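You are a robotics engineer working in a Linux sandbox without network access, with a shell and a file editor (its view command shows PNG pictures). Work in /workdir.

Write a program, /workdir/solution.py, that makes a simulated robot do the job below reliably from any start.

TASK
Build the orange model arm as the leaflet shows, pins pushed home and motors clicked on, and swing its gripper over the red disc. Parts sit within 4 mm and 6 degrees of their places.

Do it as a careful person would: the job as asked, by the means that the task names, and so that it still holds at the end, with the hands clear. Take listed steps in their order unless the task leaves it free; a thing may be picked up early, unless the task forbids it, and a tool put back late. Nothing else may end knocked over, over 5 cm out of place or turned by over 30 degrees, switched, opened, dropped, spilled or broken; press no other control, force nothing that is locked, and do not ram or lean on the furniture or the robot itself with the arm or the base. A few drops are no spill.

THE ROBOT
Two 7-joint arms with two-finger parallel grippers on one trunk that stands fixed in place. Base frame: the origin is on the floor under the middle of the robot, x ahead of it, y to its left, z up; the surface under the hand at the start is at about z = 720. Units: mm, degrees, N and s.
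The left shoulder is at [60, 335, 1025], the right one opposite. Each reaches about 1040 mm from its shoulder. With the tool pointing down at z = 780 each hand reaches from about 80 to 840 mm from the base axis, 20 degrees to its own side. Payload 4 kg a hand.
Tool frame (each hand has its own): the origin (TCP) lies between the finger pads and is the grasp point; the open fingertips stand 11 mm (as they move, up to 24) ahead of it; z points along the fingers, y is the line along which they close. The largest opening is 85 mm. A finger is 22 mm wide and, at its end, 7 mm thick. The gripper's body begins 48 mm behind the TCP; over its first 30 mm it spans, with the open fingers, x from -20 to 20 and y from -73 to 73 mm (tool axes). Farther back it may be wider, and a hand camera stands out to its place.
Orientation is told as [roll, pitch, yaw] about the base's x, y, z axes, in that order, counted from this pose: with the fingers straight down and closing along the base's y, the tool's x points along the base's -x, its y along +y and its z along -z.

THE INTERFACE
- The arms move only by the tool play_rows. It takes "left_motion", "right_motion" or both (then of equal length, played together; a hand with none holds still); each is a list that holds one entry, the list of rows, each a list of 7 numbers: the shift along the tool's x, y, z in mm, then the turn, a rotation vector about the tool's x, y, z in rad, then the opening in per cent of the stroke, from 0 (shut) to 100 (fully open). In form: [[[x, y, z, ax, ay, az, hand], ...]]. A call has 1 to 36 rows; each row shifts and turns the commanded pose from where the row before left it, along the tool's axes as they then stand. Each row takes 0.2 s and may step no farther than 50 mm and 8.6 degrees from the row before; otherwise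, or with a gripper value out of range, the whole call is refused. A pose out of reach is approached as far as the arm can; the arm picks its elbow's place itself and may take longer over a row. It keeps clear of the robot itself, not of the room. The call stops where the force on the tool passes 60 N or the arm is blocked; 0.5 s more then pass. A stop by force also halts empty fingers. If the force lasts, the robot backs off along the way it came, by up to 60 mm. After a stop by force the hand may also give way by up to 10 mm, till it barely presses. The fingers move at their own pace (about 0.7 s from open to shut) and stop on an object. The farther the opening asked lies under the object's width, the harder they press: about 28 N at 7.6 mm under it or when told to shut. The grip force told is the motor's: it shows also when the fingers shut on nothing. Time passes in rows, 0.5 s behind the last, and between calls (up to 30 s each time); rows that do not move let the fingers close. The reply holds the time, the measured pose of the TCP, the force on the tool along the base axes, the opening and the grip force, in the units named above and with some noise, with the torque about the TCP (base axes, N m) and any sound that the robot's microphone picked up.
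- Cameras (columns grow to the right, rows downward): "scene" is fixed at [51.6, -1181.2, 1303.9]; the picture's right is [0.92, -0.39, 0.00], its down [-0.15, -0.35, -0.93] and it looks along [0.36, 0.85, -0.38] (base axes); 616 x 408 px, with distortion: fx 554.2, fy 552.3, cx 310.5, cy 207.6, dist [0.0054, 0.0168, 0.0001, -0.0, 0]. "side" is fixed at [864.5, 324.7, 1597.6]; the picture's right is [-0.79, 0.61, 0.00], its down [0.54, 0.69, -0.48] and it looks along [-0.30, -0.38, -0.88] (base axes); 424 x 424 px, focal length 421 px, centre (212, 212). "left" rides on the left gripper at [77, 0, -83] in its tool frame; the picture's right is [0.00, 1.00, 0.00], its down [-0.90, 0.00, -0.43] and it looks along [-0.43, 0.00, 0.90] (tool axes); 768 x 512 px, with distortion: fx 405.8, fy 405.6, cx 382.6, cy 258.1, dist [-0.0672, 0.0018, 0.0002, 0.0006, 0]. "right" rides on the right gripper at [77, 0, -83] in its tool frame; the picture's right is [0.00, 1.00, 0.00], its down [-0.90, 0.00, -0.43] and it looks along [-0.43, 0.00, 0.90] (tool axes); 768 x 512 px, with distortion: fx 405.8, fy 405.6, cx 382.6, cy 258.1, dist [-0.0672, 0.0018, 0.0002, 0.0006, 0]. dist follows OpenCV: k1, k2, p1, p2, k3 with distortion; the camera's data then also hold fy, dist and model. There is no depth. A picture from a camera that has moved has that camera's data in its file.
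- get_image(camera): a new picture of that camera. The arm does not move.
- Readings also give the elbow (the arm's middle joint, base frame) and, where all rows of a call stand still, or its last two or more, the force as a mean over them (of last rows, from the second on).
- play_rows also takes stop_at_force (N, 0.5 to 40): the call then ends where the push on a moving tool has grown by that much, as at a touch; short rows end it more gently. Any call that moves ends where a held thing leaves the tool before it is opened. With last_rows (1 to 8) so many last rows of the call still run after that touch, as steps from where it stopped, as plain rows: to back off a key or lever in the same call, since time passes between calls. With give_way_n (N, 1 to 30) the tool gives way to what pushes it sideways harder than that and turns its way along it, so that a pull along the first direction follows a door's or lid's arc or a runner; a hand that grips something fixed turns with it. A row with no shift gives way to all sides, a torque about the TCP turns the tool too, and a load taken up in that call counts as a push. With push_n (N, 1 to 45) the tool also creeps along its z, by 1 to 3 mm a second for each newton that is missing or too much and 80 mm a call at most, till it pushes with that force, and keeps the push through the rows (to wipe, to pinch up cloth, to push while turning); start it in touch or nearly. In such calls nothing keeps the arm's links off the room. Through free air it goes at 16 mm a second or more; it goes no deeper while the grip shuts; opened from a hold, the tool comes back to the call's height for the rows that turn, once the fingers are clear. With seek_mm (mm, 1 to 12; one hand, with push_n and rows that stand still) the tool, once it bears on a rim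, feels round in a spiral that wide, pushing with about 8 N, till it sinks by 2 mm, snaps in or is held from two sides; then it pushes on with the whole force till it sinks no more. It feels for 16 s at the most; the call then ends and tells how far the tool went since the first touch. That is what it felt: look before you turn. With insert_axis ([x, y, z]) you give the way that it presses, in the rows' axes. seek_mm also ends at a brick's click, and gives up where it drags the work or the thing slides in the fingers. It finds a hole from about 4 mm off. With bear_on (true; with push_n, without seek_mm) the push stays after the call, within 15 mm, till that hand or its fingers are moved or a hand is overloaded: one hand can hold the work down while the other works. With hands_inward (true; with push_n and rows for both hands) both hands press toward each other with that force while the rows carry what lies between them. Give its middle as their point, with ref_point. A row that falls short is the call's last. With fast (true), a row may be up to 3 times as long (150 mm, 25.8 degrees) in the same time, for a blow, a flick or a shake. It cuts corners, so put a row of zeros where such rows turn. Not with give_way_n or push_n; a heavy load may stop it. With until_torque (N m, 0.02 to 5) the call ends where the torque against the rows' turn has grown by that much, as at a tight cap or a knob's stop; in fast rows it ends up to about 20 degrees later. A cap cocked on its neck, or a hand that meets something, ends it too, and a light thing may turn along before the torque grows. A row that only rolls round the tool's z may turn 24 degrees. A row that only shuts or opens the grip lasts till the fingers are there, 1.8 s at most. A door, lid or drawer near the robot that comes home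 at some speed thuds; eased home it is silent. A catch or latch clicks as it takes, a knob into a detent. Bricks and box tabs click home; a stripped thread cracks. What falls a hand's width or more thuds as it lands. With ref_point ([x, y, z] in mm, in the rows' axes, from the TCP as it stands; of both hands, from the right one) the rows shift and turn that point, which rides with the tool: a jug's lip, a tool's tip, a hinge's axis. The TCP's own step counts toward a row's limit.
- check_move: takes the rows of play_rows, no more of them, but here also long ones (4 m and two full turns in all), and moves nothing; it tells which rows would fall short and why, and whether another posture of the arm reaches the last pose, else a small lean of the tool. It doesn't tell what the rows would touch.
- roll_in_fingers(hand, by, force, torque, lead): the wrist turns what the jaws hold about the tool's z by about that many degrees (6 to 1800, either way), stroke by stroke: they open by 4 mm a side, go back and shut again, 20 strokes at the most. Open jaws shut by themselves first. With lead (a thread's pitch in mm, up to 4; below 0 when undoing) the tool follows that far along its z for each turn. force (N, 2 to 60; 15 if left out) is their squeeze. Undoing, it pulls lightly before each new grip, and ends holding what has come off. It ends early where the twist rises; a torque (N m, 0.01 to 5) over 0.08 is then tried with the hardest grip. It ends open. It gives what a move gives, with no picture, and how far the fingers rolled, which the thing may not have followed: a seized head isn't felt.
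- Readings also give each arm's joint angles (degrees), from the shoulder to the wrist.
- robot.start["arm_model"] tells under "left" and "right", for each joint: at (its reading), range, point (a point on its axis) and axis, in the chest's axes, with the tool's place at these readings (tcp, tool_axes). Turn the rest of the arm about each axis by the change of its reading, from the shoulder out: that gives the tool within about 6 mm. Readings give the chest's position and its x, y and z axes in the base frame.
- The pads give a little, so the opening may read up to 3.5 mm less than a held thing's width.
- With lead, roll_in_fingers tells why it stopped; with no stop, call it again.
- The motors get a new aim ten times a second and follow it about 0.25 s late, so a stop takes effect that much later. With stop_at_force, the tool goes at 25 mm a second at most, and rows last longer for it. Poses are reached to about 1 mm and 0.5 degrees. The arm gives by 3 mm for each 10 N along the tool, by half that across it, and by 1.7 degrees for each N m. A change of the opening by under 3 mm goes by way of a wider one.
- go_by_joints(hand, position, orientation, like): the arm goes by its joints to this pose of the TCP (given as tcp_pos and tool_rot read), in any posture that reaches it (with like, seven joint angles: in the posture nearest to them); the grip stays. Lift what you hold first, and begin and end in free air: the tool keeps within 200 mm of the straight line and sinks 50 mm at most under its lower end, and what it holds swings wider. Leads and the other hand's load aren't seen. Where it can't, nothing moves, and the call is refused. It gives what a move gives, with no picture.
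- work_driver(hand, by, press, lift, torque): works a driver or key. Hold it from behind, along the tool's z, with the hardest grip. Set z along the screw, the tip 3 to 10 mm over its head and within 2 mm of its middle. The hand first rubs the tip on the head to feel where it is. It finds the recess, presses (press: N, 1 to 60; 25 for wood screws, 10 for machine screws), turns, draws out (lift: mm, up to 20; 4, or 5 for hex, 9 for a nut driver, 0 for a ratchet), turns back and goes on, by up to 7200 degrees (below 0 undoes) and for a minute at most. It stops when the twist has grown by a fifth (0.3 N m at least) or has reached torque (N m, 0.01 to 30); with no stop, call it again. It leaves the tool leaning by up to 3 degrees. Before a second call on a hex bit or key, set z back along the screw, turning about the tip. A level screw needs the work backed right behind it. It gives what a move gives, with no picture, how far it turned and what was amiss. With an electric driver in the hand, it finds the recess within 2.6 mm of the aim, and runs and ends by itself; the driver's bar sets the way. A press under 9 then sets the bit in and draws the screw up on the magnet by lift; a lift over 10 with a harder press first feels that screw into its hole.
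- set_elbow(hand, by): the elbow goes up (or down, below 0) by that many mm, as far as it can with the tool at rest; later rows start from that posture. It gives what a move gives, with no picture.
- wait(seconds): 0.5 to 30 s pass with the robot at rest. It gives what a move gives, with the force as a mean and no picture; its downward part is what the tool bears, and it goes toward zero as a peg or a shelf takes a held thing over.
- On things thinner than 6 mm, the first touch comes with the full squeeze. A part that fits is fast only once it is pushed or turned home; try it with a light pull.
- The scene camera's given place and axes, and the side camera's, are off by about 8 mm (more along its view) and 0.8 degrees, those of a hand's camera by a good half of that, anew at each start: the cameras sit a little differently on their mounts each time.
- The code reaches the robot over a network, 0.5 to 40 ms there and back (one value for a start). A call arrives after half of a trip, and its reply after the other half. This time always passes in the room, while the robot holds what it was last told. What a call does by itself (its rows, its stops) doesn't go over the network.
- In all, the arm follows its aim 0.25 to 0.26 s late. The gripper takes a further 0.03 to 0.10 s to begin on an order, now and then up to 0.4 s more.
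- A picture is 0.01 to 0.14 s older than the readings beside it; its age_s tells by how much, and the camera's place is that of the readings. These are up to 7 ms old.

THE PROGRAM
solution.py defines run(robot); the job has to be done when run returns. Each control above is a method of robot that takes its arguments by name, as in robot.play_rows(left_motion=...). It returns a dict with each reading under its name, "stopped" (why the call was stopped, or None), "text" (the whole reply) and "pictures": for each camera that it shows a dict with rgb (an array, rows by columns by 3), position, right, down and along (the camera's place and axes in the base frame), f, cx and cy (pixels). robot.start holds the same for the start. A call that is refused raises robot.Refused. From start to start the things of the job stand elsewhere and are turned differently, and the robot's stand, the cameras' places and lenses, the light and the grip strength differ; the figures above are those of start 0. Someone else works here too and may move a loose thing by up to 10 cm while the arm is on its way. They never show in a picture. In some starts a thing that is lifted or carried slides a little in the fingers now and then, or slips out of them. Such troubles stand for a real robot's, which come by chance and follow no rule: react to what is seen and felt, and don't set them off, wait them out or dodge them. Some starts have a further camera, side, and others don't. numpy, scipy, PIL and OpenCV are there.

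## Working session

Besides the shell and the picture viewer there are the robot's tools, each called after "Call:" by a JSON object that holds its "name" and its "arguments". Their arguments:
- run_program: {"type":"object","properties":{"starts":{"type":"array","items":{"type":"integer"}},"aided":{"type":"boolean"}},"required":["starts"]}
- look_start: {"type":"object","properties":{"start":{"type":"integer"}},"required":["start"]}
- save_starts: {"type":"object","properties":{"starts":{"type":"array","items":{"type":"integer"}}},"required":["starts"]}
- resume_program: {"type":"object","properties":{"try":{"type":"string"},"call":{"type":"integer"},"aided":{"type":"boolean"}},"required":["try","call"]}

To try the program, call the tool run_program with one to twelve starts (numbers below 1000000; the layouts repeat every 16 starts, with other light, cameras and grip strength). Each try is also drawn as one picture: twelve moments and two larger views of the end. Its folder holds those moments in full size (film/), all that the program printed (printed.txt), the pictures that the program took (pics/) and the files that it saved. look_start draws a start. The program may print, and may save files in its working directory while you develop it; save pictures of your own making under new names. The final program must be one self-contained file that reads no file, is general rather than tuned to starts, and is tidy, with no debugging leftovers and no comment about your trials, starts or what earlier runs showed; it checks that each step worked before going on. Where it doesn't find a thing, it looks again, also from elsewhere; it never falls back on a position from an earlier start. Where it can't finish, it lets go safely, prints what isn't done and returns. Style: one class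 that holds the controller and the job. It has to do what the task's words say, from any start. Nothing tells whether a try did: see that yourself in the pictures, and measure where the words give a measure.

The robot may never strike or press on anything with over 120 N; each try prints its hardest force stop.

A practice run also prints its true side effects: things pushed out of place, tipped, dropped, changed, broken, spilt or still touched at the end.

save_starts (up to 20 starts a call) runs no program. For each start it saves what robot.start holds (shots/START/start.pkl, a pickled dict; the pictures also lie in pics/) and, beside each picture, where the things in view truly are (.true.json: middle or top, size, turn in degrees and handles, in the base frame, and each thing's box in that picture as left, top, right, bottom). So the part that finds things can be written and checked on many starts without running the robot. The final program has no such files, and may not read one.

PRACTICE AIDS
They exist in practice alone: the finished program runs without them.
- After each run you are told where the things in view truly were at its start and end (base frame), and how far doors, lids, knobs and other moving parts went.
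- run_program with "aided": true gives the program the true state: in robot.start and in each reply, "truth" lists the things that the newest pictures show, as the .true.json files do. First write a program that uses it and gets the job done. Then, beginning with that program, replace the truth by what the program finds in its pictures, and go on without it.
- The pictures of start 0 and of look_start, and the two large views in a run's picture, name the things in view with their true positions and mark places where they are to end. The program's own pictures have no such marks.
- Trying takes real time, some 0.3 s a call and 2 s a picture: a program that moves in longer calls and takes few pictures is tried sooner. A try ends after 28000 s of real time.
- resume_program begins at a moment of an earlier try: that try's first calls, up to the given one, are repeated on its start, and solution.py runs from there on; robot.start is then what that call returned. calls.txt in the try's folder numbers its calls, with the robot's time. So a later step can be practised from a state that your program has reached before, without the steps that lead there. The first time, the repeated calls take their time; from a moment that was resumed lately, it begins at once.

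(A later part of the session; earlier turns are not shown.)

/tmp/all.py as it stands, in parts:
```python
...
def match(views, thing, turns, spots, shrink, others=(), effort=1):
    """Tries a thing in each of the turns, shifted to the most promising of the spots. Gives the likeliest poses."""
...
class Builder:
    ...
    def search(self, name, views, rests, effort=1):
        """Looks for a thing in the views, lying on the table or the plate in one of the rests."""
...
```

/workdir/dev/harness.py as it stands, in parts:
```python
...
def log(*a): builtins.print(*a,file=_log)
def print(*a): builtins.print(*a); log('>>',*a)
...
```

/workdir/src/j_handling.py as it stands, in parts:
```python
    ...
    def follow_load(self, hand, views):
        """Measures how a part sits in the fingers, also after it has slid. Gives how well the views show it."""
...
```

```bash
cd /workdir; awk '/^assemble\( forearm/{f=1} f' runs/021_start26/log.txt | cut -c1-260 | head -60; grep -h -B3 "slipped" runs/01[4-9]_start*/log.txt runs/02[1-9]*/log.txt | grep -v "^--" | grep "#\|slipped" | cut -c1-200 | grep -B2 slipped | cut -c1-150 | head -80
```

```text
assemble( forearm ) @281
  plan( forearm <[577.8 -81.4 885.6] [  -0.1    1.5 -112.1]> ) = {hand=right pick={grip={pose=<[-0.  0. 30.] [180.   0. 180.]> width=32 cost=0.00 spares=[20 13 7] square=<[-0.  0. 30.] [180.   0. 180.]>} pose=<[ 661.4 -378.6  749.9] [-180.   -0. -110.]> openin
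  take( right forearm {grip={pose=<[-0.  0. 30.] [180.   0. 180.]> width=32 cost=0.00 spares=[20 13 7] square=<[-0.  0. 30.] [180.   0. 180.]>} pose=<[ 661.4 -378.6  749.9] [-180.   -0. -110.]> opening=52 hover=70.00 cost=0.00 twin=<[0. 0. 0.] [0. 0. 0.]>} ) @
     #282 457s/1.9 r 2  [542.2, -146.0, 857.0] [0.2, 45.1, -112.4] F [-0.11, 0.3, 0.09] w 51.8 0.1 J [-30  46 -40 115 -56  18 124]
     #284 465s/7.4 r 34  [661.9, -379.5, 819.0] [0.0, -0.1, 70.3] F [0.8, 0.5, 0.5] w 51.8 0.1 J [ 13  56  39  69 -34  66 -83]
     pic v285r
     refine forearm 0.78 0.95 <[ 661.7 -379.   719.9] [-0.   0.  70.1]> d [-0.2 -0.4  0. ] [-0.  0.  0.]
     #286 467s/2.4 r 5 {'stop_at_force': 6} [663.1, -378.2, 772.5] [0.0, -0.1, 69.8] F [0.3, -0.3, 0.3] w 51.8 0.0 J [ 13  60  37  70 -36  62 -83]
     #287 469s/2.0 r 2 {'stop_at_force': 6} [661.1, -379.9, 756.2] [0.1, -0.1, 70.3] F [0.6, -0.6, -0.1] w 51.8 0.0 J [ 12  61  36  71 -37  60 -81]
     #288 469s/1.0 r 1 {'stop_at_force': 6} [662.1, -378.4, 749.7] [0.0, 0.4, 69.9] F [1.2, -0.4, 0.8] w 51.8 0.0 J [ 13  61  36  71 -37  59 -82]
     #289 470s/1.0 r 1 {'stop_at_force': 6} [661.5, -379.7, 750.5] [-0.1, -0.1, 70.3] F [0.4, 0.2, -0.5] w 51.8 0.1 J [ 12  61  36  71 -37  59 -81]
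     #290 471s/0.8 r 1 {'stop_at_force': 6} [660.9, -377.7, 749.3] [-0.1, -0.2, 69.8] F [0.1, 0.3, -0.3] w 51.8 0.0 J [ 12  61  36  72 -37  59 -82]
     #291 472s/2.3 r 2  [661.4, -378.9, 749.9] [-0.1, -0.1, 69.8] F [-0.35, 0.15, 0.13] w 32.0 33.5 J [ 12  61  36  71 -37  59 -82]
     #292 474s/2.4 r 3  [660.8, -378.1, 775.5] [-0.2, -0.2, 69.8] F [0.5, -0.7, -0.4] w 32.6 0.2 J [ 13  59  37  71 -36  61 -82]
  =take True cpu 0.4
  insert( forearm right {grip={name=forearm pose=<[-0.  0. 30.] [180.   0. 180.]> width=32 cost=0.00 spares=[20 13 7] square=<[-0.  0. 30.] [180.   0. 180.]>} pose=<[577.5 -82.2 915.6] [-179.9   -1.5   67.9]> opening=52 hover=70.00 cost=1.14 twin=<[0. 0. 0.] [
     #294 480s/11.5 r 34  [583.5, -110.6, 973.1] [-0.5, 1.6, -128.9] F [-1.1, 0.8, -0.1] w 0.1 27.2 heard: thud stopped in row 32 (right hand): the held thing left the tool; the commanded pose is now the measured one J [24 37  4 67 -4 75 31]
     #295 482s/1.8 r 0 {'seconds': 0.7} [583.7, -111.8, 972.3] [-0.4, 1.4, -129.1] F [0.17, 0.15, 0.04] w 0.1 27.6 J [24 38  4 67 -4 75 31]
>> The forearm slipped out of the fingers.
  =insert None cpu 0.1
=assemble None cpu 0.9
assemble( forearm ) @295
  find( forearm ) @295
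    look_at( [ 640.6 -111.8  720. ] 380 [] ) @295
       #297 483s/1.3 r 4  [648.3, -101.2, 992.8] [0.3, 15.3, -120.1] F [0.2, 0.8, 0.3] w 0.1 27.1 J [ 15  38  -2  63 -10  67  46]
       #298 485s/1.5 r 2  [648.3, -101.2, 992.8] [0.3, 15.3, -120.1] F [0.18, 0.11, 0.17] w 85.1 0.1 J [ 15  38  -2  63 -10  67  46]
       pic v299r
    =look_at [v299r] cpu 0.4
     refine forearm 0.09 0.70 <[577.4 -81.1 886.3] [  -0.6    2.2 -111.8]> d [-0.2 -0.5  0.7] [-0.5  0.7  0.3]
     refine forearm 0.09 0.66 <[577.8 -81.5 893.3] [   0.2    2.6 -112. ]> d [-0.2  0.   1.6] [0.4 1.1 0.1]
     refine forearm 0.10 0.63 <[578.4 -81.6 896.3] [  -0.2    1.3 -112.6]> d [-0.3  0.7 -1.3] [-0.  -0.2 -0.5]
     refine forearm 0.14 0.58 <[580.1 -83.1 904.5] [  -0.6    0.9 -114.5]> d [0.1 2.8 0.9] [-0.4 -0.5 -2.5]
     refine forearm 0.10 0.55 <[578.  -82.2 910.6] [  -0.8    2.3 -112.2]> d [-0.   0.4  1. ] [-0.6  0.8 -0.1]
     refine forearm 0.10 0.53 <[577.4 -81.7 915. ] [  -0.6    1.4 -111.3]> d [-0.4 -0.3 -0.7] [-0.4 -0.   0.8]
    recognise( forearm [v299r] ) = {pose=<[ 478.5 -146.5  773.8] [161.5   4.9   3.8]> score=0.61 share=0.82} cpu 7.4
    look_at( [ 533.7 -149.9  747.8] 270 [v299r] ) @299
       #301 498s/5.4 r 19  [476.2, -117.8, 897.8] [-0.1, -9.6, -30.2] F [0.1, -0.4, 1.0] w 85.1 0.1 J [ 22  29 -15 100  21  50 101]
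       pic v302r
    =look_at [v302r] cpu 0.5
    recognise( forearm [v299r v302r] ) = {pose=<[ 622.5 -141.8  769.5] [ 147.3    2.9 -170.2]> score=0.21 share=1.29} cpu 7.5
    look_at( [ 640.6 -111.8  720. ] 380 [v299r v302r] ) @302
       #304 515s/9.3 r 36  [570.2, -191.9, 972.0] [-3.6, -1.7, 101.4] F [0.1, -0.6, -0.2] w 85.1 0.0 J [ 34  33  34  80 -21  70 -77]
       #305 516s/1.8 r 7  [587.8, -204.5, 972.6] [-0.1, -4.5, 59.9] F [0.1, -0.5, 0.1] w 85.1 0.1 J [  35   37   43   77  -29   74 -111]
       pic v306r
    =look_at [v306r] cpu 0.7
     refine forearm 0.06 1.19 <[577.4 -81.8 886.2] [  -0.1    2.3 -112.1]> d [ 0.4 -0.2  0.6] [-0.   0.8 -0. ]
     refine forearm 0.06 1.13 <[577.1 -82.1 892. ] [   0.3    1.4 -111.8]> d [ 0.7 -0.4  0.4] [ 0.4 -0.1  0.3]
     refine forearm 0.06 1.11 <[578.9 -81.2 897.2] [  -0.3    1.8 -112.8]> d [-0.9  0.9 -0.5] [-0.1  0.3 -0.8]
     refine forearm 0.05 1.08 <[579.3 -82.8 904.1] [   1.     2.2 -113. ]> d [0.2 2.  0.4] [ 1.2  0.7 -1. ]
     refine forearm 0.05 1.03 <[578.1 -81.2 910.5] [   0.1    2.3 -112. ]> d [-0.9  0.2  0.8] [0.3 0.8 0.1]
     refine forearm 0.04 0.93 <[577.6 -82.8 916.7] [  -1.1    2.2 -112.5]> d [0.5 0.3 1.1] [-1.   0.7 -0.4]
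    recognise( forearm [v302r v306r] ) = {pose=<[466.7 -12.9 735.9] [ 90.   -0.  144.6]> score=0.10 share=0.92} cpu 6.0
    look_at( [ 706.1 -159.5  720. ] 380 [v299r v302r v306r] ) @306
       #308 528s/3.9 r 14  [747.6, -265.3, 970.0] [-14.2, -1.1, 146.8] F [-0.4, -0.7, -0.4] w 85.1 0.1 J [  5  53  18  39 -28  84 -26]
       pic v309r
    =look_at [v309r] cpu 0.7
     refine forearm 0.06 1.19 <[577.4 -81.8 886.2] [  -0.1    2.3 -112.1]> d [ 0.4 -0.2  0.6] [-0.   0.8 -0. ]
     refine forearm 0.06 1.13 <[577.1 -82.1 892. ] [   0.3    1.4 -111.8]> d [ 0.7 -0.4  0.4] [ 0.4 -0.1  0.3]
     refine forearm 0.06 1.11 <[579.  -81.1 897.5] [  -0.2    1.9 -113. ]> d [-1.   1.  -0.2] [-0.   0.4 -0.9]
     refine forearm 0.05 1.08 <[579.3 -82.8 904.1] [   1.     2.2 -113. ]> d [0.2 2.  0.4] [ 1.2  0.7 -1. ]
     #101 190s/8.5 l 28  [576.7, 124.0, 888.6] [0.1, -0.2, -169.2] F [0.1, -0.2, -0.6] w 0.0 30.7 heard: thud stopped in row 19 (left hand): the held 
     #102 192s/2.4 r 0 {'seconds': 0.7} [369.4, -450.3, 1006.5] [-0.1, 0.3, -70.2] F [-0.04, 0.06, -0.06] w 38.4 0.1
>> The turret slipped out of the fingers.
--
     #165 278s/2.6 r 3  [450.5, -259.9, 771.5] [-0.3, -0.2, 1.9] F [-0.2, 0.2, -0.4] w 0.3 30.6 stopped in row 3 (right hand): the held thing left the
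     #166 280s/1.1 r 0 {'seconds': 0.7} [450.4, -259.9, 771.5] [-0.3, -0.2, 1.9] F [-0.32, -0.11, 0.09] w 0.3 30.9
>> The cradle slipped out of the fingers.
--
     #193 314s/6.7 l 36  [522.3, 154.3, 848.5] [2.5, 17.8, 124.3] F [0.2, 0.8, -0.3] w 0.0 19.6 heard: thud stopped in row 20 (left hand): the held th
     #194 315s/2.0 r 0 {'seconds': 0.7} [369.6, -449.2, 1008.4] [0.1, 0.0, -70.2] F [0.07, -0.21, -0.06] w 44.1 0.0
>> The lower arm slipped out of the fingers.
     #50 106s/2.4 l 15  [506.9, 5.1, 868.8] [-0.3, 0.1, -96.7] F [-0.6, -0.9, 0.0] w 0.1 33.0 stopped in row 9 (left hand): the held thing left the to
     #51 108s/1.5 r 0 {'seconds': 0.7} [441.0, -522.6, 1110.5] [-0.2, 0.2, -69.7] F [-0.2, 0.27, 0.19] w 85.4 0.1 J [-55  20 -42  75  13  90 125]
>> The pedestal slipped out of the fingers.
     #104 185s/1.6 l 36  [835.5, 247.5, 804.2] [0.3, -15.5, -40.5] F [0.7, -0.2, 0.8] w 0.0 22.6 stopped in row 1 (left hand): the held thing left the
     #105 186s/1.2 r 0 {'seconds': 0.7} [441.2, -520.8, 1108.4] [-0.1, 0.0, -70.2] F [0.16, 0.29, -0.04] w 37.6 0.1 J [-23  15   6  77  -2  88 138]
>> The turret slipped out of the fingers.
--
     #125 217s/2.4 r 3  [624.8, -386.0, 770.9] [-0.4, -0.2, -118.8] F [-0.3, 0.3, 0.3] w 0.0 29.6 stopped in row 3 (right hand): the held thing left t
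     #126 218s/1.3 r 0 {'seconds': 0.7} [624.7, -386.0, 770.7] [-0.4, -0.2, -118.8] F [0.26, -0.01, -0.17] w 0.0 29.8 J [-10  52  -8  78   8  50  61]
>> The cradle slipped out of the fingers.
     #292 484s/2.2 r 18  [628.3, -159.5, 878.9] [0.4, 0.3, -116.6] F [-1.1, 2.0, 2.9] w 0.2 20.9 stopped in row 7 (right hand): the held thing left th
     #293 485s/1.1 r 0 {'seconds': 0.7} [628.9, -161.7, 876.6] [0.4, 0.0, -116.8] F [0.2, -0.04, -0.23] w 0.2 21.0 J [ 26  47  19  68 -15  67  57]
>> The forearm slipped out of the fingers.
     #122 211s/2.8 r 12  [589.4, -251.5, 854.8] [0.0, 0.0, 68.6] F [-0.4, 3.2, -0.8] w 0.1 24.0 heard: thud stopped in row 9 (right hand): the held th
     #123 212s/2.1 r 0 {'seconds': 0.7} [589.8, -256.2, 854.8] [-0.1, 0.2, 68.0] F [0.05, -0.11, 0.09] w 0.1 24.7 J [ 39  53  60  85 -47  70 -84]
>> The cradle slipped out of the fingers.
     #302 514s/2.8 r 16  [636.2, -153.2, 888.0] [-0.2, 0.5, -106.6] F [-1.9, 3.1, 2.4] w 0.0 24.1 stopped in row 8 (right hand): the held thing left t
     #303 516s/1.3 r 0 {'seconds': 0.7} [637.5, -156.4, 886.2] [-0.1, 0.0, -106.9] F [-0.1, 0.11, -0.04] w 0.0 24.0 J [ 23  48  13  64 -10  70  63]
>> The forearm slipped out of the fingers.
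--
     #239 342s/8.7 l 36  [473.5, -49.3, 850.5] [37.1, -13.4, -162.3] F [-1.4, 0.3, 0.1] w 0.1 35.0 heard: thud stopped in row 34 (left hand): the held
     #240 343s/1.6 r 0 {'seconds': 0.7} [438.1, -519.5, 1109.2] [0.4, 0.1, -69.9] F [-0.1, 0.12, 0.05] w 43.6 0.1 J [-52  18 -37  77  11  88 127]
>> The lower arm slipped out of the fingers.
     #102 166s/2.4 l 36  [502.2, 145.2, 888.4] [0.0, -0.1, -3.8] F [-0.1, -0.3, -0.3] w 0.0 19.2 stopped in row 7 (left hand): the held thing left the
     #103 167s/1.1 r 0 {'seconds': 0.7} [437.4, -517.6, 1112.0] [0.2, -0.2, -69.9] F [-0.25, -0.03, -0.11] w 37.4 0.0 J [-25  14   3  77  -1  88 137]
>> The turret slipped out of the fingers.
     #294 480s/11.5 r 34  [583.5, -110.6, 973.1] [-0.5, 1.6, -128.9] F [-1.1, 0.8, -0.1] w 0.1 27.2 heard: thud stopped in row 32 (right hand): the he
     #295 482s/1.8 r 0 {'seconds': 0.7} [583.7, -111.8, 972.3] [-0.4, 1.4, -129.1] F [0.17, 0.15, 0.04] w 0.1 27.6 J [24 38  4 67 -4 75 31]
>> The forearm slipped out of the fingers.
```

View /workdir/runs/021_start26/film.png

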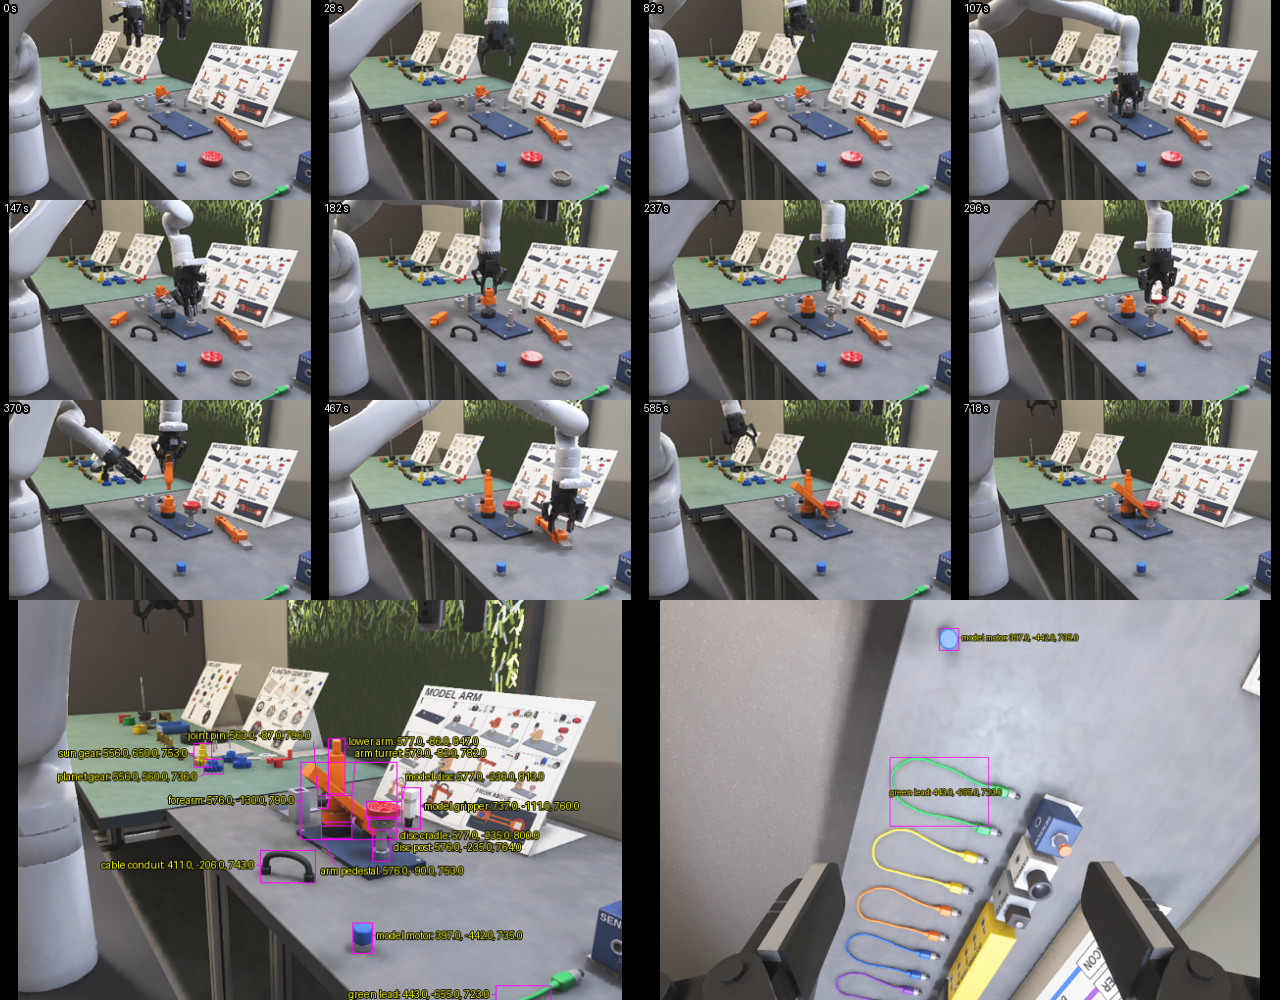

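```bash
cd /workdir; cat > dev/slides.py <<'E'
import re,glob,sys,numpy as np
for f in sorted(sum((glob.glob(f'runs/{r}_start*/log.txt') for r in sys.argv[1:]),[])):
    L=open(f).read().split('\n'); held={}; 
    for i,l in enumerate(L):
        m=re.match(r'\s*take\( (\w)\w+ ([a-z ]+) \{',l)
        if m: cur=m[2]
        m=re.search(r"#(\d+) (\d+)s\S+ ([lr]) (\d+) (\{.*?\})? ?(\[[-\d., ]+\]) (\[[-\d., ]+\]) F (\[[-\d., ]+\]) w ([\d.]+) ([\d.]+)",l)
        if m:
            h=m[3]; w,g=float(m[9]),float(m[10])
            if h in held and g<10 and int(m[4])>2 and abs(w-held[h][0])<3: print(f[5:-8],'#',m[1],cur,'loose',w,g,'after',int(m[2])-held[h][1],'s')
            if 'held thing left' in l: print(f[5:-8],'#',m[1],cur,'LEFT',m[6],m[8],'thud' in l,re.search(r'row \d+',l)[0],'of',m[4],'after',int(m[2])-held.get(h,(0,0))[1],'s')
            if g>10 and w>3: held.setdefault(h,(w,int(m[2])))
            elif not(h in held and abs(w-held[h][0])<3): held.pop(h,None)
        if 'follow_load(' in l:
            k=i+1; R=[]
            while '=follow_load' not in L[k] and k<len(L)-1:
                m=re.search(r'refine ([a-z ]+) ([\d.]+) ([\d.]+) <.*> d \[(.*?)\] \[(.*?)\]',L[k]); k+=1
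                if m: R.append((float(m[2]),np.array(m[4].split(),float),np.array(m[5].split(),float),m[1]))
            if R and (np.linalg.norm(R[0][1])>3 or np.linalg.norm(R[0][2])>5 or R[0][0]<.5): print(f[5:-8],l.strip()[-5:],R[0][3],'slid',R[0][:3],'best',max(r[0] for r in R))
E
python3 dev/slides.py 014 015 016 019 021 | cut -c1-170
```

```text
014_start10  @196 lower arm slid (0.89, array([-0.6, -3.1,  1.8]), array([-1.8, -0.1, -0.7])) best 0.89
014_start6 ) @77 post slid (0.65, array([ 4.2,  0.3, -0.1]), array([ 0.2, -3.4, -0. ])) best 0.65
014_start6 # 101 turret LEFT [576.7, 124.0, 888.6] [0.1, -0.2, -0.6] True row 19 of 28 after 5 s
014_start6 # 165 cradle LEFT [450.5, -259.9, 771.5] [-0.2, 0.2, -0.4] False row 3 of 3 after 2 s
014_start9  @242 pedestal slid (0.61, array([-0.7, -1.3,  7.9]), array([-1.8, -1.5, -0.1])) best 0.84
015_start10  @140 cradle slid (0.92, array([ 0.6,  0.4, -3.1]), array([ 0.3,  1.1, -0. ])) best 0.92
015_start13 # 193 lower arm LEFT [522.3, 154.3, 848.5] [0.2, 0.8, -0.3] True row 20 of 36 after 8 s
015_start14  @206 lower arm slid (0.18, array([ 0.6, -1.2, -2.9]), array([ 0.3,  0.1, -0.2])) best 0.79
016_start1  @363 elbow pin slid (0.74, array([ 3.2, -0.1,  0.6]), array([-0.1,  2.5,  0.2])) best 0.74
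016_start10 # 50 pedestal LEFT [506.9, 5.1, 868.8] [-0.6, -0.9, 0.0] False row 9 of 15 after 3 s
016_start13 # 102 turret loose 32.3 0.1 after 1 s
016_start13 # 104 turret LEFT [835.5, 247.5, 804.2] [0.7, -0.2, 0.8] False row 1 of 36 after 3 s
016_start14 # 125 cradle LEFT [624.8, -386.0, 770.9] [-0.3, 0.3, 0.3] False row 3 of 3 after 2 s
016_start14  @223 lower arm slid (0.52, array([ 0.3, -1.5, -1.3]), array([-5.2,  0.1, -1.5])) best 0.87
016_start14  @366 elbow pin slid (0.63, array([2.2, 0.1, 0.5]), array([ 0. , -5. ,  0.1])) best 0.63
016_start14  @425 conduit slid (0.76, array([0.5, 0.1, 3.8]), array([ 0.1,  1.5, -0.1])) best 0.76
019_start20 # 292 forearm LEFT [628.3, -159.5, 878.9] [-1.1, 2.0, 2.9] False row 7 of 18 after 4 s
019_start22  @357 elbow pin slid (0.88, array([ 3.5,  0.3, -0.7]), array([ 0. ,  1.8, -0.5])) best 0.88
019_start23 # 122 cradle LEFT [589.4, -251.5, 854.8] [-0.4, 3.2, -0.8] True row 9 of 12 after 4 s
019_start23 # 302 forearm LEFT [636.2, -153.2, 888.0] [-1.9, 3.1, 2.4] False row 8 of 16 after 4 s
019_start23  @474 gripper slid (0.84, array([ 1.1, -0.1, -3.9]), array([-0. , -0.5, -1.1])) best 0.84
019_start24 ) @50 pedestal slid (0.42, array([-0.4, -0.4, -1.3]), array([-0.5, -0.6,  0. ])) best 0.83
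019_start24  @106 turret slid (0.9, array([ 1.2,  0. , -2.9]), array([0.1, 0.2, 0. ])) best 0.9
019_start24 # 239 lower arm LEFT [473.5, -49.3, 850.5] [-1.4, 0.3, 0.1] True row 34 of 36 after 11 s
019_start24  @482 gripper slid (0.76, array([ 0.5, -0. , -3.7]), array([-0. , -0.1, -0. ])) best 0.76
019_start26  @195 lower arm slid (0.33, array([-1.3, -8.7,  4.6]), array([-14. ,   0.1,  -3.9])) best 0.89
019_start26  @425 gripper slid (0.75, array([ 0. ,  0.6, -4.3]), array([ 0.3,  0.3, -0.3])) best 0.75
019_start28 ) @76 post slid (0.64, array([ 3.1,  0.1, -0.5]), array([ 0.1, -3.2, -0. ])) best 0.64
021_start20 # 102 turret LEFT [502.2, 145.2, 888.4] [-0.1, -0.3, -0.3] False row 7 of 36 after 3 s
021_start20  @229 lower arm slid (0.45, array([-0.4, -1.2,  0.4]), array([ 1.6, -0.1,  0.1])) best 0.78
021_start20  @255 lower arm slid (0.83, array([ 1.6, -0.2,  3.7]), array([0.4, 0.6, 0.2])) best 0.83
021_start20  @388 elbow pin slid (0.9, array([ 1.6,  0.1, -0.1]), array([-0.3,  5.4, -0.1])) best 0.9
021_start20  @419 elbow pin slid (0.04, array([ 0.5, -0.1, -1.7]), array([-0. , -1.4,  0.2])) best 0.13
021_start20  @431 elbow pin slid (0.9, array([-0.7,  0. ,  3. ]), array([-0. ,  0.7, -0. ])) best 0.9
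021_start20  @483 conduit slid (0.86, array([0.4, 0.1, 4.1]), array([ 0.1,  2.1, -0.1])) best 0.86
021_start26 ) @76 post slid (0.7, array([ 3.6, -0.1,  0.9]), array([-0.1, -3.3, -0. ])) best 0.7
021_start26  @155 black motor slid (0.85, array([ 0.6, -0.1, -3.5]), array([-0. , -0.6, -0. ])) best 0.85
021_start26 # 292 forearm loose 32.6 0.2 after 2 s
021_start26 # 294 forearm LEFT [583.5, -110.6, 973.1] [-1.1, 0.8, -0.1] True row 32 of 34 after 8 s
```

```bash
cd /workdir; cat src/c_*.py src/f_*.py
```

```text
# ---------------------------------------------------------------- pictures

def told_pose(picture):
    axes = np.array([picture["right"], picture["down"], picture["along"]], float).T
    return pose(picture["position"], Rotation.from_matrix(axes).as_matrix())


def make_view(picture):
    """A picture freed of its lens distortion and balanced so that the grey bench looks grey."""
    focal, centre = np.array([picture["f"], picture.get("fy", picture["f"])]), np.array([picture["cx"], picture["cy"]])
    lens = np.array([[focal[0], 0, centre[0]], [0, focal[1], centre[1]], [0, 0, 1]], float)
    image = cv2.GaussianBlur(np.asarray(picture["rgb"], np.float32), (0, 0), 0.6)
    maps = cv2.initUndistortRectifyMap(lens, np.array(picture.get("dist", np.zeros(5)), float), None, lens,
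                                       image.shape[1::-1], cv2.CV_32FC1)
    image = cv2.remap(image, *maps, cv2.INTER_CUBIC, borderMode=cv2.BORDER_REPLICATE).clip(1, None)
    some = image[::4, ::4].reshape(-1, 3)
    tint = some / some.mean(1, keepdims=True)
    grey = (np.ptp(tint, axis=1) < 0.25) & (some.min(1) > 60) & (some.max(1) < 245) & (tint[:, 1] < 1.06)
    if grey.mean() > 0.1:
        image /= np.median(tint[grey], 0)
    return SimpleNamespace(image=image, focal=focal, centre=centre, screens=[], levels={},
                           light=float(np.median(some[grey if grey.mean() > 0.1 else ...].mean(1))))


def pixels(view, points):
    """Where points given in the camera's axes fall in the picture."""
    return points[..., :2] / np.maximum(points[..., 2:], 1.0) * view.focal + view.centre


def inside(view, uv, border=3):
    height, width = view.image.shape[:2]
    return np.all((uv >= border) & (uv <= (width - 1 - border, height - 1 - border)), -1)


def sample(image, uv):
    flat = np.asarray(uv, np.float32).reshape(-1, 2)
    count = len(flat)
    flat = np.pad(flat, ((0, 256 - count % 256), (0, 0))).reshape(-1, 256, 2)
    values = cv2.remap(image, flat, None, cv2.INTER_LINEAR, borderMode=cv2.BORDER_REPLICATE)
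    return values.reshape(-1, *image.shape[2:])[:count].reshape(uv.shape[:-1] + image.shape[2:])


def covered(view, points, others):
    """Which points the hands or other things hide from the camera."""
    result = np.zeros(len(points), bool)
    for form, T, margin in view.screens + [(form, T, -0.6) for form, T in others] if len(points) else ():
        back = inverse(T)
        result |= hidden(form, apply(back, points), apply(back, view.camera[:3, 3]), margin=margin)
    return result


def best_views(views, points, count=4):
    """The few views that show the points best."""
    def merit(view):
        local = apply(inverse(view.camera), points)
        shown = inside(view, pixels(view, local))
        shown[shown] = ~covered(view, points[shown], ())
        return shown.mean() ** 2 / max(np.linalg.norm(local.mean(0)), 250)

    return sorted(views, key=merit)[-count:] if len(views) > count else views


def trace(view, form, T, others=(), spacing=4.0):
    """The visible edge points of a shape at pose T, with their pixels and outward normals in the picture."""
    C = inverse(view.camera) @ T
    eye = inverse(C)[:3, 3]
    distance = np.linalg.norm(eye - form.middle)
    line = outline(form, eye, max(spacing * distance / view.focal[0], form.radius / 50))
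    uv = pixels(view, apply(C, line.points))
    keep = inside(view, uv) & (apply(C, line.points)[:, 2] > 20)
    keep[keep] = ~covered(view, apply(T, line.points[keep]), others)
    line = SimpleNamespace(**{name: value[keep] for name, value in vars(line).items()})
    line.uv, line.local, line.C, line.zoom = uv[keep], apply(C, line.points), C, max(1, 250 / distance)
    along = unit(pixels(view, apply(C, line.points + 0.2 * line.along)) - line.uv)
    normal = np.c_[-along[:, 1], along[:, 0]]
    outward = np.sum((pixels(view, apply(C, line.points + 0.2 * line.outward)) - line.uv) * normal, 1)
    line.normal = normal * np.where(outward < 0, -1, 1)[:, None]
    return line


def find_edges(view, line, reach):
    """For each edge point, the offset (pixels) and strength of the likeliest edge across it."""
    reach = round(2 * reach * line.zoom) / 2
    offsets = np.arange(-reach - 1.5, reach + 1.6, 0.5)
    along = line.normal[:, ::-1] * (1, -1)
    across = line.uv[:, None] + offsets[:, None] * line.normal[:, None]
    profile = sum(sample(view.image, across + k * along[:, None]) for k in (-1.2, 0, 1.2)) / 3
    slope = np.sqrt(np.mean((profile[:, 2:] - profile[:, :-2]) ** 2, 2))
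    before, here, after = slope[:, :-2], slope[:, 1:-1], slope[:, 2:]
    offsets = offsets[2:-2]
    merit = ((here >= before) & (here > after)) * here / (here + 12) * np.exp(-0.7 * (offsets / reach) ** 2)
    rows, best = np.arange(len(merit)), merit.argmax(1)
    before, here, after = before[rows, best], here[rows, best], after[rows, best]
    found = merit[rows, best] > 0
    fine = np.clip(0.25 * (after - before) / np.maximum(2 * here - before - after, 1e-6), -0.5, 0.5)
    return offsets[best] + fine * found, here * found


def edge_equations(view, line, reach):
    """Offsets of the edges, their weights, and their slopes by the shape's pose and by the camera's."""
    offset, strength = find_edges(view, line, reach)
    x, y, z = line.local.T
    nx, ny = (line.normal * view.focal).T
    push = np.c_[nx, ny, -(nx * x + ny * y) / z] / z[:, None] / line.zoom
    own = push @ line.C[:3, :3]
    return SimpleNamespace(offset=offset / line.zoom, weight=line.weight * np.clip((strength - 1.5) / 6, 0, 1),
                           by_shape=np.c_[own, np.cross(line.points, own)],
                           by_camera=-np.c_[push, np.cross(line.local, push)])


def robust_step(slopes, offset, weight, information, pull, scale):
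    """One step of a least-squares fit that ignores stray edges."""
    step = np.zeros(len(information))
    for _ in range(5):
        w = weight / (1 + ((offset - slopes @ step) / scale) ** 2) ** 2 / (0.6 + scale) ** 2
        normal = slopes.T @ (w[:, None] * slopes) + information
        step = np.linalg.solve(normal, slopes.T @ (w * offset) + information @ pull)
    return step


def fit(views, form, T, spread, others=(), reaches=(6, 4, 2.5, 2, 2), frame=np.eye(4)):
    """Draws a shape onto the edges in the views. The spread (mm, degrees) is how sure T is, along the frame's axes."""
    start, to_frame = T @ frame, inverse(frame)
    information = np.diag(1 / np.r_[spread[:3], np.radians(spread[3:])] ** 2)
    carry = np.kron(np.eye(2), frame[:3, :3])
    carry[:3, 3:] = np.cross(frame[:3, 3], frame[:3, :3].T).T
    for reach in reaches:
        rows = [edge_equations(view, line, reach) for view in views
                for line in [trace(view, form, T, others)] if len(line.uv) > 3]
        if not rows:
            break
        slopes, offset, weight = (np.concatenate([getattr(row, name) for row in rows])
                                  for name in ("by_shape", "offset", "weight"))
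        step = robust_step(slopes @ carry, offset, weight, information, to_step(inverse(T @ frame) @ start), reach / 2.5)
        T = T @ frame @ from_step(step) @ to_frame
    return T


# ---------------------------------------------------------------- finding things in pictures

SIGHTS = np.array([(np.sqrt(1 - z * z) * np.cos(2.39996 * k), np.sqrt(1 - z * z) * np.sin(2.39996 * k), z)
                   for k, z in enumerate(np.linspace(-0.99, 0.99, 100))], np.float32)
UNSEEN = np.array(8 * [0.2] + 5 * [0.4], np.float32)


def ramp(value, low, high):
    return np.clip((value - low) / (high - low), 0, 1)


def paint_layers(image, usual):
    """How well each pixel fits each paint. Glare washes colours out, so pale pixels count a little for them."""
    hue, rich, bright = cv2.split(cv2.cvtColor(image / usual, cv2.COLOR_RGB2HSV))
    dull = ramp(rich * np.minimum(bright, 1), 0.3, 0.18)
    washed = 0.25 * ramp(rich, 0.25, 0.12) * ramp(bright, 1.0, 1.2)
    coloured = [np.maximum(washed, ramp(abs((hue - middle + 180) % 360 - 180), width + 8, width)
                           * ramp(rich, least, least + 0.12) * ramp(bright, 0.15, 0.3))
                for middle, width, least in ((26, 14, 0.22), (352, 12, 0.14), (218, 18, 0.1))]
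    return np.dstack(coloured + [dull * ramp(bright, 0.85, 0.6), dull * ramp(bright, 0.3, 0.5)])


def edge_layers(image):
    """How well each pixel lies near an edge in each of eight directions."""
    gx, gy = (cv2.Sobel(image, -1, *order, scale=1 / 8) for order in ((1, 0), (0, 1)))
    xx, yy, xy = (cv2.transform(product, np.full((1, 3), 1 / 3)) for product in (gx * gx, gy * gy, gx * gy))
    strength, doubled = ramp(np.sqrt(xx + yy), 2.0, 8.0), np.arctan2(2 * xy, xx - yy)
    layers = [cv2.GaussianBlur(cv2.dilate(strength * ramp(np.cos(doubled - k * np.pi / 4), 0.5, 0.9), np.ones((2, 2))),
                               (0, 0), 0.9) for k in range(8)]
    return np.dstack([layers[k] - 0.4 * layers[k - 4] for k in range(8)])


def clues(view, shrink, others):
    """The edge and paint layers of the shrunk picture, and where neither the hands nor known things are in the way."""
    if shrink not in view.levels:
        image = cv2.resize(view.image, None, fx=1 / shrink, fy=1 / shrink, interpolation=cv2.INTER_AREA)
        view.levels[shrink] = np.dstack([edge_layers(image), paint_layers(image, view.light)]).astype(np.float16)
    layers = view.levels[shrink].astype(np.float32)
    free = np.pad(np.ones(np.subtract(layers.shape[:2], 2), np.uint8), 1)
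    for form, T, *_ in view.screens + others:
        C = inverse(view.camera) @ T
        for s in form.solids:
            points = apply(C, s.points)
            if points[:, 2].max() > 20:
                rim = cv2.convexHull((pixels(view, points[points[:, 2] > 20]) / shrink).astype(np.int32))
                cv2.polylines(free, [rim], True, 0, 2)
                if s.paint != "navy":
                    cv2.fillConvexPoly(free, rim, 0)
    layers[free == 0] = UNSEEN
    return layers, free.astype(np.float32)


def templates(thing, sights):
    """Edge points, their directions, painted points and their paints, of a thing as seen from each of the SIGHTS."""
    for sight in set(sights.tolist()) - thing.drawn:
        eye = thing.form.middle + 350 * SIGHTS[sight]
        line = outline(thing.form, eye, thing.form.radius / 15)
        share = np.cumsum(line.weight * (1 + line.rim))
        edge = np.searchsorted(share, (np.arange(40) + 0.5) / 40 * share[-1])
        some = np.arange(0, len(thing.cloud), len(thing.cloud) // 100)
        shown = some[~hidden(thing.form, thing.cloud[some], eye)]
        shown = shown[np.linspace(0, len(shown) - 1, 12).astype(int)]
        for store, value in zip(thing.templates, (line.points[edge], line.along[edge], thing.cloud[shown],
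                                                  8 + thing.paints[shown])):
            store[sight] = value
        thing.drawn.add(sight)
    return thing.templates


def look_up(layers, u, v, layer=0):
    rows, columns, depth = np.atleast_3d(layers).shape
    u, v = np.clip(u, 0, columns - 1).astype(np.int32), np.clip(v, 0, rows - 1).astype(np.int32)
    return layers.ravel()[(v * columns + u) * depth + layer]


def projector(view, shrink):
    """The matrix that takes points of the room to homogeneous pixels of the shrunk picture."""
    lens = np.eye(4)
    lens[:2, :3] = np.c_[np.diag(view.focal), view.centre + 0.5] / shrink
    return lens @ inverse(view.camera)


def likeness(view, shrink, layers, thing, T, spots):
    """How well the picture shows the thing at pose T shifted to each of the spots."""
    P = (projector(view, shrink) @ T).astype(np.float32)
    offsets = (projector(view, shrink)[:3, :3] @ spots.T).astype(np.float32)
    sights = np.argmax(((view.camera[:3, 3] - apply(T, thing.form.middle) - spots) @ T[:3, :3]) @ SIGHTS.T, 1)
    points, along, painted, paint = templates(thing, sights)

    def project(stored, which):
        u, v, depth = np.moveaxis(stored @ P[:3, :3].T + P[:3, 3], 2, 0)[:, sights[which]] + offsets[:, which, None]
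        return u / depth, v / depth

    score = look_up(layers, *project(painted, slice(None)), paint[sights]).mean(1)
    good = score > 0.3
    (u, v), (du, dv, dz) = project(points, good), np.moveaxis(along @ P[:3, :3].T, 2, 0)[:, sights[good]]
    direction = (np.arctan2(du - u * dz, v * dz - dv) * np.float32(8 / np.pi) + 8.5).astype(np.int32) & 7
    score[good] = look_up(layers, u, v, direction).mean(1) * (0.3 + 0.7 * score[good])
    return score * good


def match(views, thing, turns, spots, shrink, others=(), effort=1):
    """Tries a thing in each of the turns, shifted to the most promising of the spots. Gives the likeliest poses."""
    middles = (spots + apply(turns[0], thing.form.middle)).astype(np.float32)
    stacks, weights, promise = [], [], 0
    for view in views:
        layers, free = clues(view, shrink, list(others))
        P = projector(view, shrink).astype(np.float32)
        u, v, depth = P[:3, :3] @ middles.T + P[:3, 3:]
        depth = np.maximum(depth, 50)
        u, v = u / depth, v / depth
        size = int(thing.form.radius * view.focal[0] / np.median(depth).clip(150, 400) / shrink) | 1
        shown, paint, edges = (cv2.blur(layer * free, (k * size, k * size), borderType=cv2.BORDER_CONSTANT) for layer, k in (
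            (1, 2), (layers[..., 8 + thing.paint], 1), (np.maximum.reduce(cv2.split(layers)[:8]), 2)))
        shown = np.pad(shown[1:-1, 1:-1], 1)
        weights.append(look_up(shown, u, v) ** 2 * (300 / np.maximum(depth, 300)) ** 2)
        likely = np.sqrt(np.abs(paint * edges))
        promise += weights[-1] * look_up(likely / (cv2.blur(likely, (5 * size, 5 * size)) + 0.1), u, v)
        stacks.append(layers)
    weights = np.array(weights)
    promise = promise / (weights.sum(0) + 0.05)
    keep = np.argsort(-promise)[:effort * min(30000 // len(turns), 6000)]
    spots, weights = spots[keep], weights[:, keep]
    weights *= weights >= np.maximum(np.sort(weights, 0)[-3:][0], 0.03)
    scores = np.zeros((len(turns), len(spots)))
    for view, layers, weight in zip(views, stacks, weights):
        for row, T in zip(scores, turns if weight.any() else ()):
            row[weight > 0] += weight[weight > 0] * likeness(view, shrink, layers, thing, T, spots[weight > 0])
    scores, best = scores / (weights.sum(0) + 0.05), []
    for k in np.argsort(-scores.ravel())[:150]:
        T = pose(spots[k % len(spots)]) @ turns[k // len(spots)]
        if scores.flat[k] > 0.1 and len(best) < 2 + 2 * effort and all(misfit(thing, T, other) > 6 * shrink for other in best):
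            best.append(T)
    return best


def misfit(thing, A, B):
    """How far (mm) the ends of a thing lie apart between two poses, whichever way round it looks the same."""
    ends = thing.form.middle + np.vstack([np.eye(3), -np.eye(3)]) * thing.form.reach
    if thing.is_round:
        return np.linalg.norm(apply(A, ends[[2, 5]]) - apply(B, ends[[2, 5]]), axis=1).max()
    return min(np.linalg.norm(apply(A, ends) - apply(B @ twin, ends), axis=1).max() for twin in thing.twins)


def rate(views, thing, T, others=()):
    """From 0 to 1, how well the views bear out a thing at pose T, and how much of it they show."""
    scores, shares = [], []
    for view in views:
        line = trace(view, thing.form, T, others)
        if len(line.uv) < 8:
            continue
        offset, strength = find_edges(view, line, 2.5)
        at, along = line.uv + offset[:, None] * line.normal, line.normal[:, ::-1] * (0.5, -0.5)
        askew = np.sqrt(np.mean((sample(view.image, at + along) - sample(view.image, at - along)) ** 2, 1))
        hits = ramp(strength, 1.5, 5) * ramp(abs(offset) / line.zoom, 1.8, 0.8) * ramp(askew / (strength + 1), 0.7, 0.35)
        some = np.arange(0, len(thing.cloud), len(thing.cloud) // 200)
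        some = some[~hidden(thing.form, thing.cloud[some], inverse(line.C)[:3, 3])]
        uv = pixels(view, apply(line.C, thing.cloud[some]))
        shown = inside(view, uv) & ~covered(view, apply(T, thing.cloud[some]), others)
        if shown.any():
            paints = paint_layers(sample(view.image, uv[shown][None]), view.light)[0]
            colour = paints[np.arange(len(paints)), thing.paints[some[shown]]].mean()
            scores.append(np.average(hits, weights=line.weight * (1 + line.rim)) * min(1, 0.25 + colour))
            shares.append(shown.mean())
    shares = np.array(shares) ** 2
    return (np.dot(scores, shares) / (shares.sum() + 0.04), np.sqrt(shares.sum())) if scores else (0.0, 0.0)


def calibrate(views, things, mounts, reach, seen=None):
    """One step of fitting the cameras' mounts and the poses of things that lie on the table, all together.

    things: shape and pose of each. seen: where each view shows the first thing, while the views still disagree.
    Gives the mounts, the poses, and how much higher the table lies.
    """
    hands, blocks, offsets, weights = list(mounts), [], [], []
    for (v, view), (k, (form, T)) in itertools.product(enumerate(views), enumerate(things)):
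        P = seen[v] if seen else T
        line = trace(view, form, P, things[:k] + things[k + 1:])
        if len(line.uv) > 8:
            row = edge_equations(view, line, reach)
            by_pose = row.by_shape @ np.kron(np.eye(2), T[:3, :3].T)
            blocks.append(np.hstack([row.by_camera * (hand == view.hand) for hand in hands] + [by_pose[:, 2:3]]
                                    + [by_pose[:, [0, 1, 5]] * (each == k) for each in range(len(things))]))
            offsets.append(row.offset + row.by_shape @ to_step(inverse(T) @ P))
            weights.append(row.weight / np.sqrt(1 + len(line.uv) / 60))
    information = np.diag(1 / np.array(2 * [5, 5, 5, 0.01, 0.01, 0.01] + [10] + len(things) * [20, 20, 0.2]) ** 2)
    change = robust_step(np.vstack(blocks), np.concatenate(offsets), np.concatenate(weights), information,
                         np.zeros(len(information)), 10 if seen else reach / 2.5)
    poses = [pose(T[:3, 3] + (x, y, change[12]), turn(Z, np.degrees(yaw))[:3, :3] @ T[:3, :3])
             for (_, T), (x, y, yaw) in zip(things, change[13:].reshape(-1, 3))]
    return {hand: mounts[hand] @ from_step(change[6 * k:]) for k, hand in enumerate(hands)}, poses, change[12]
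```

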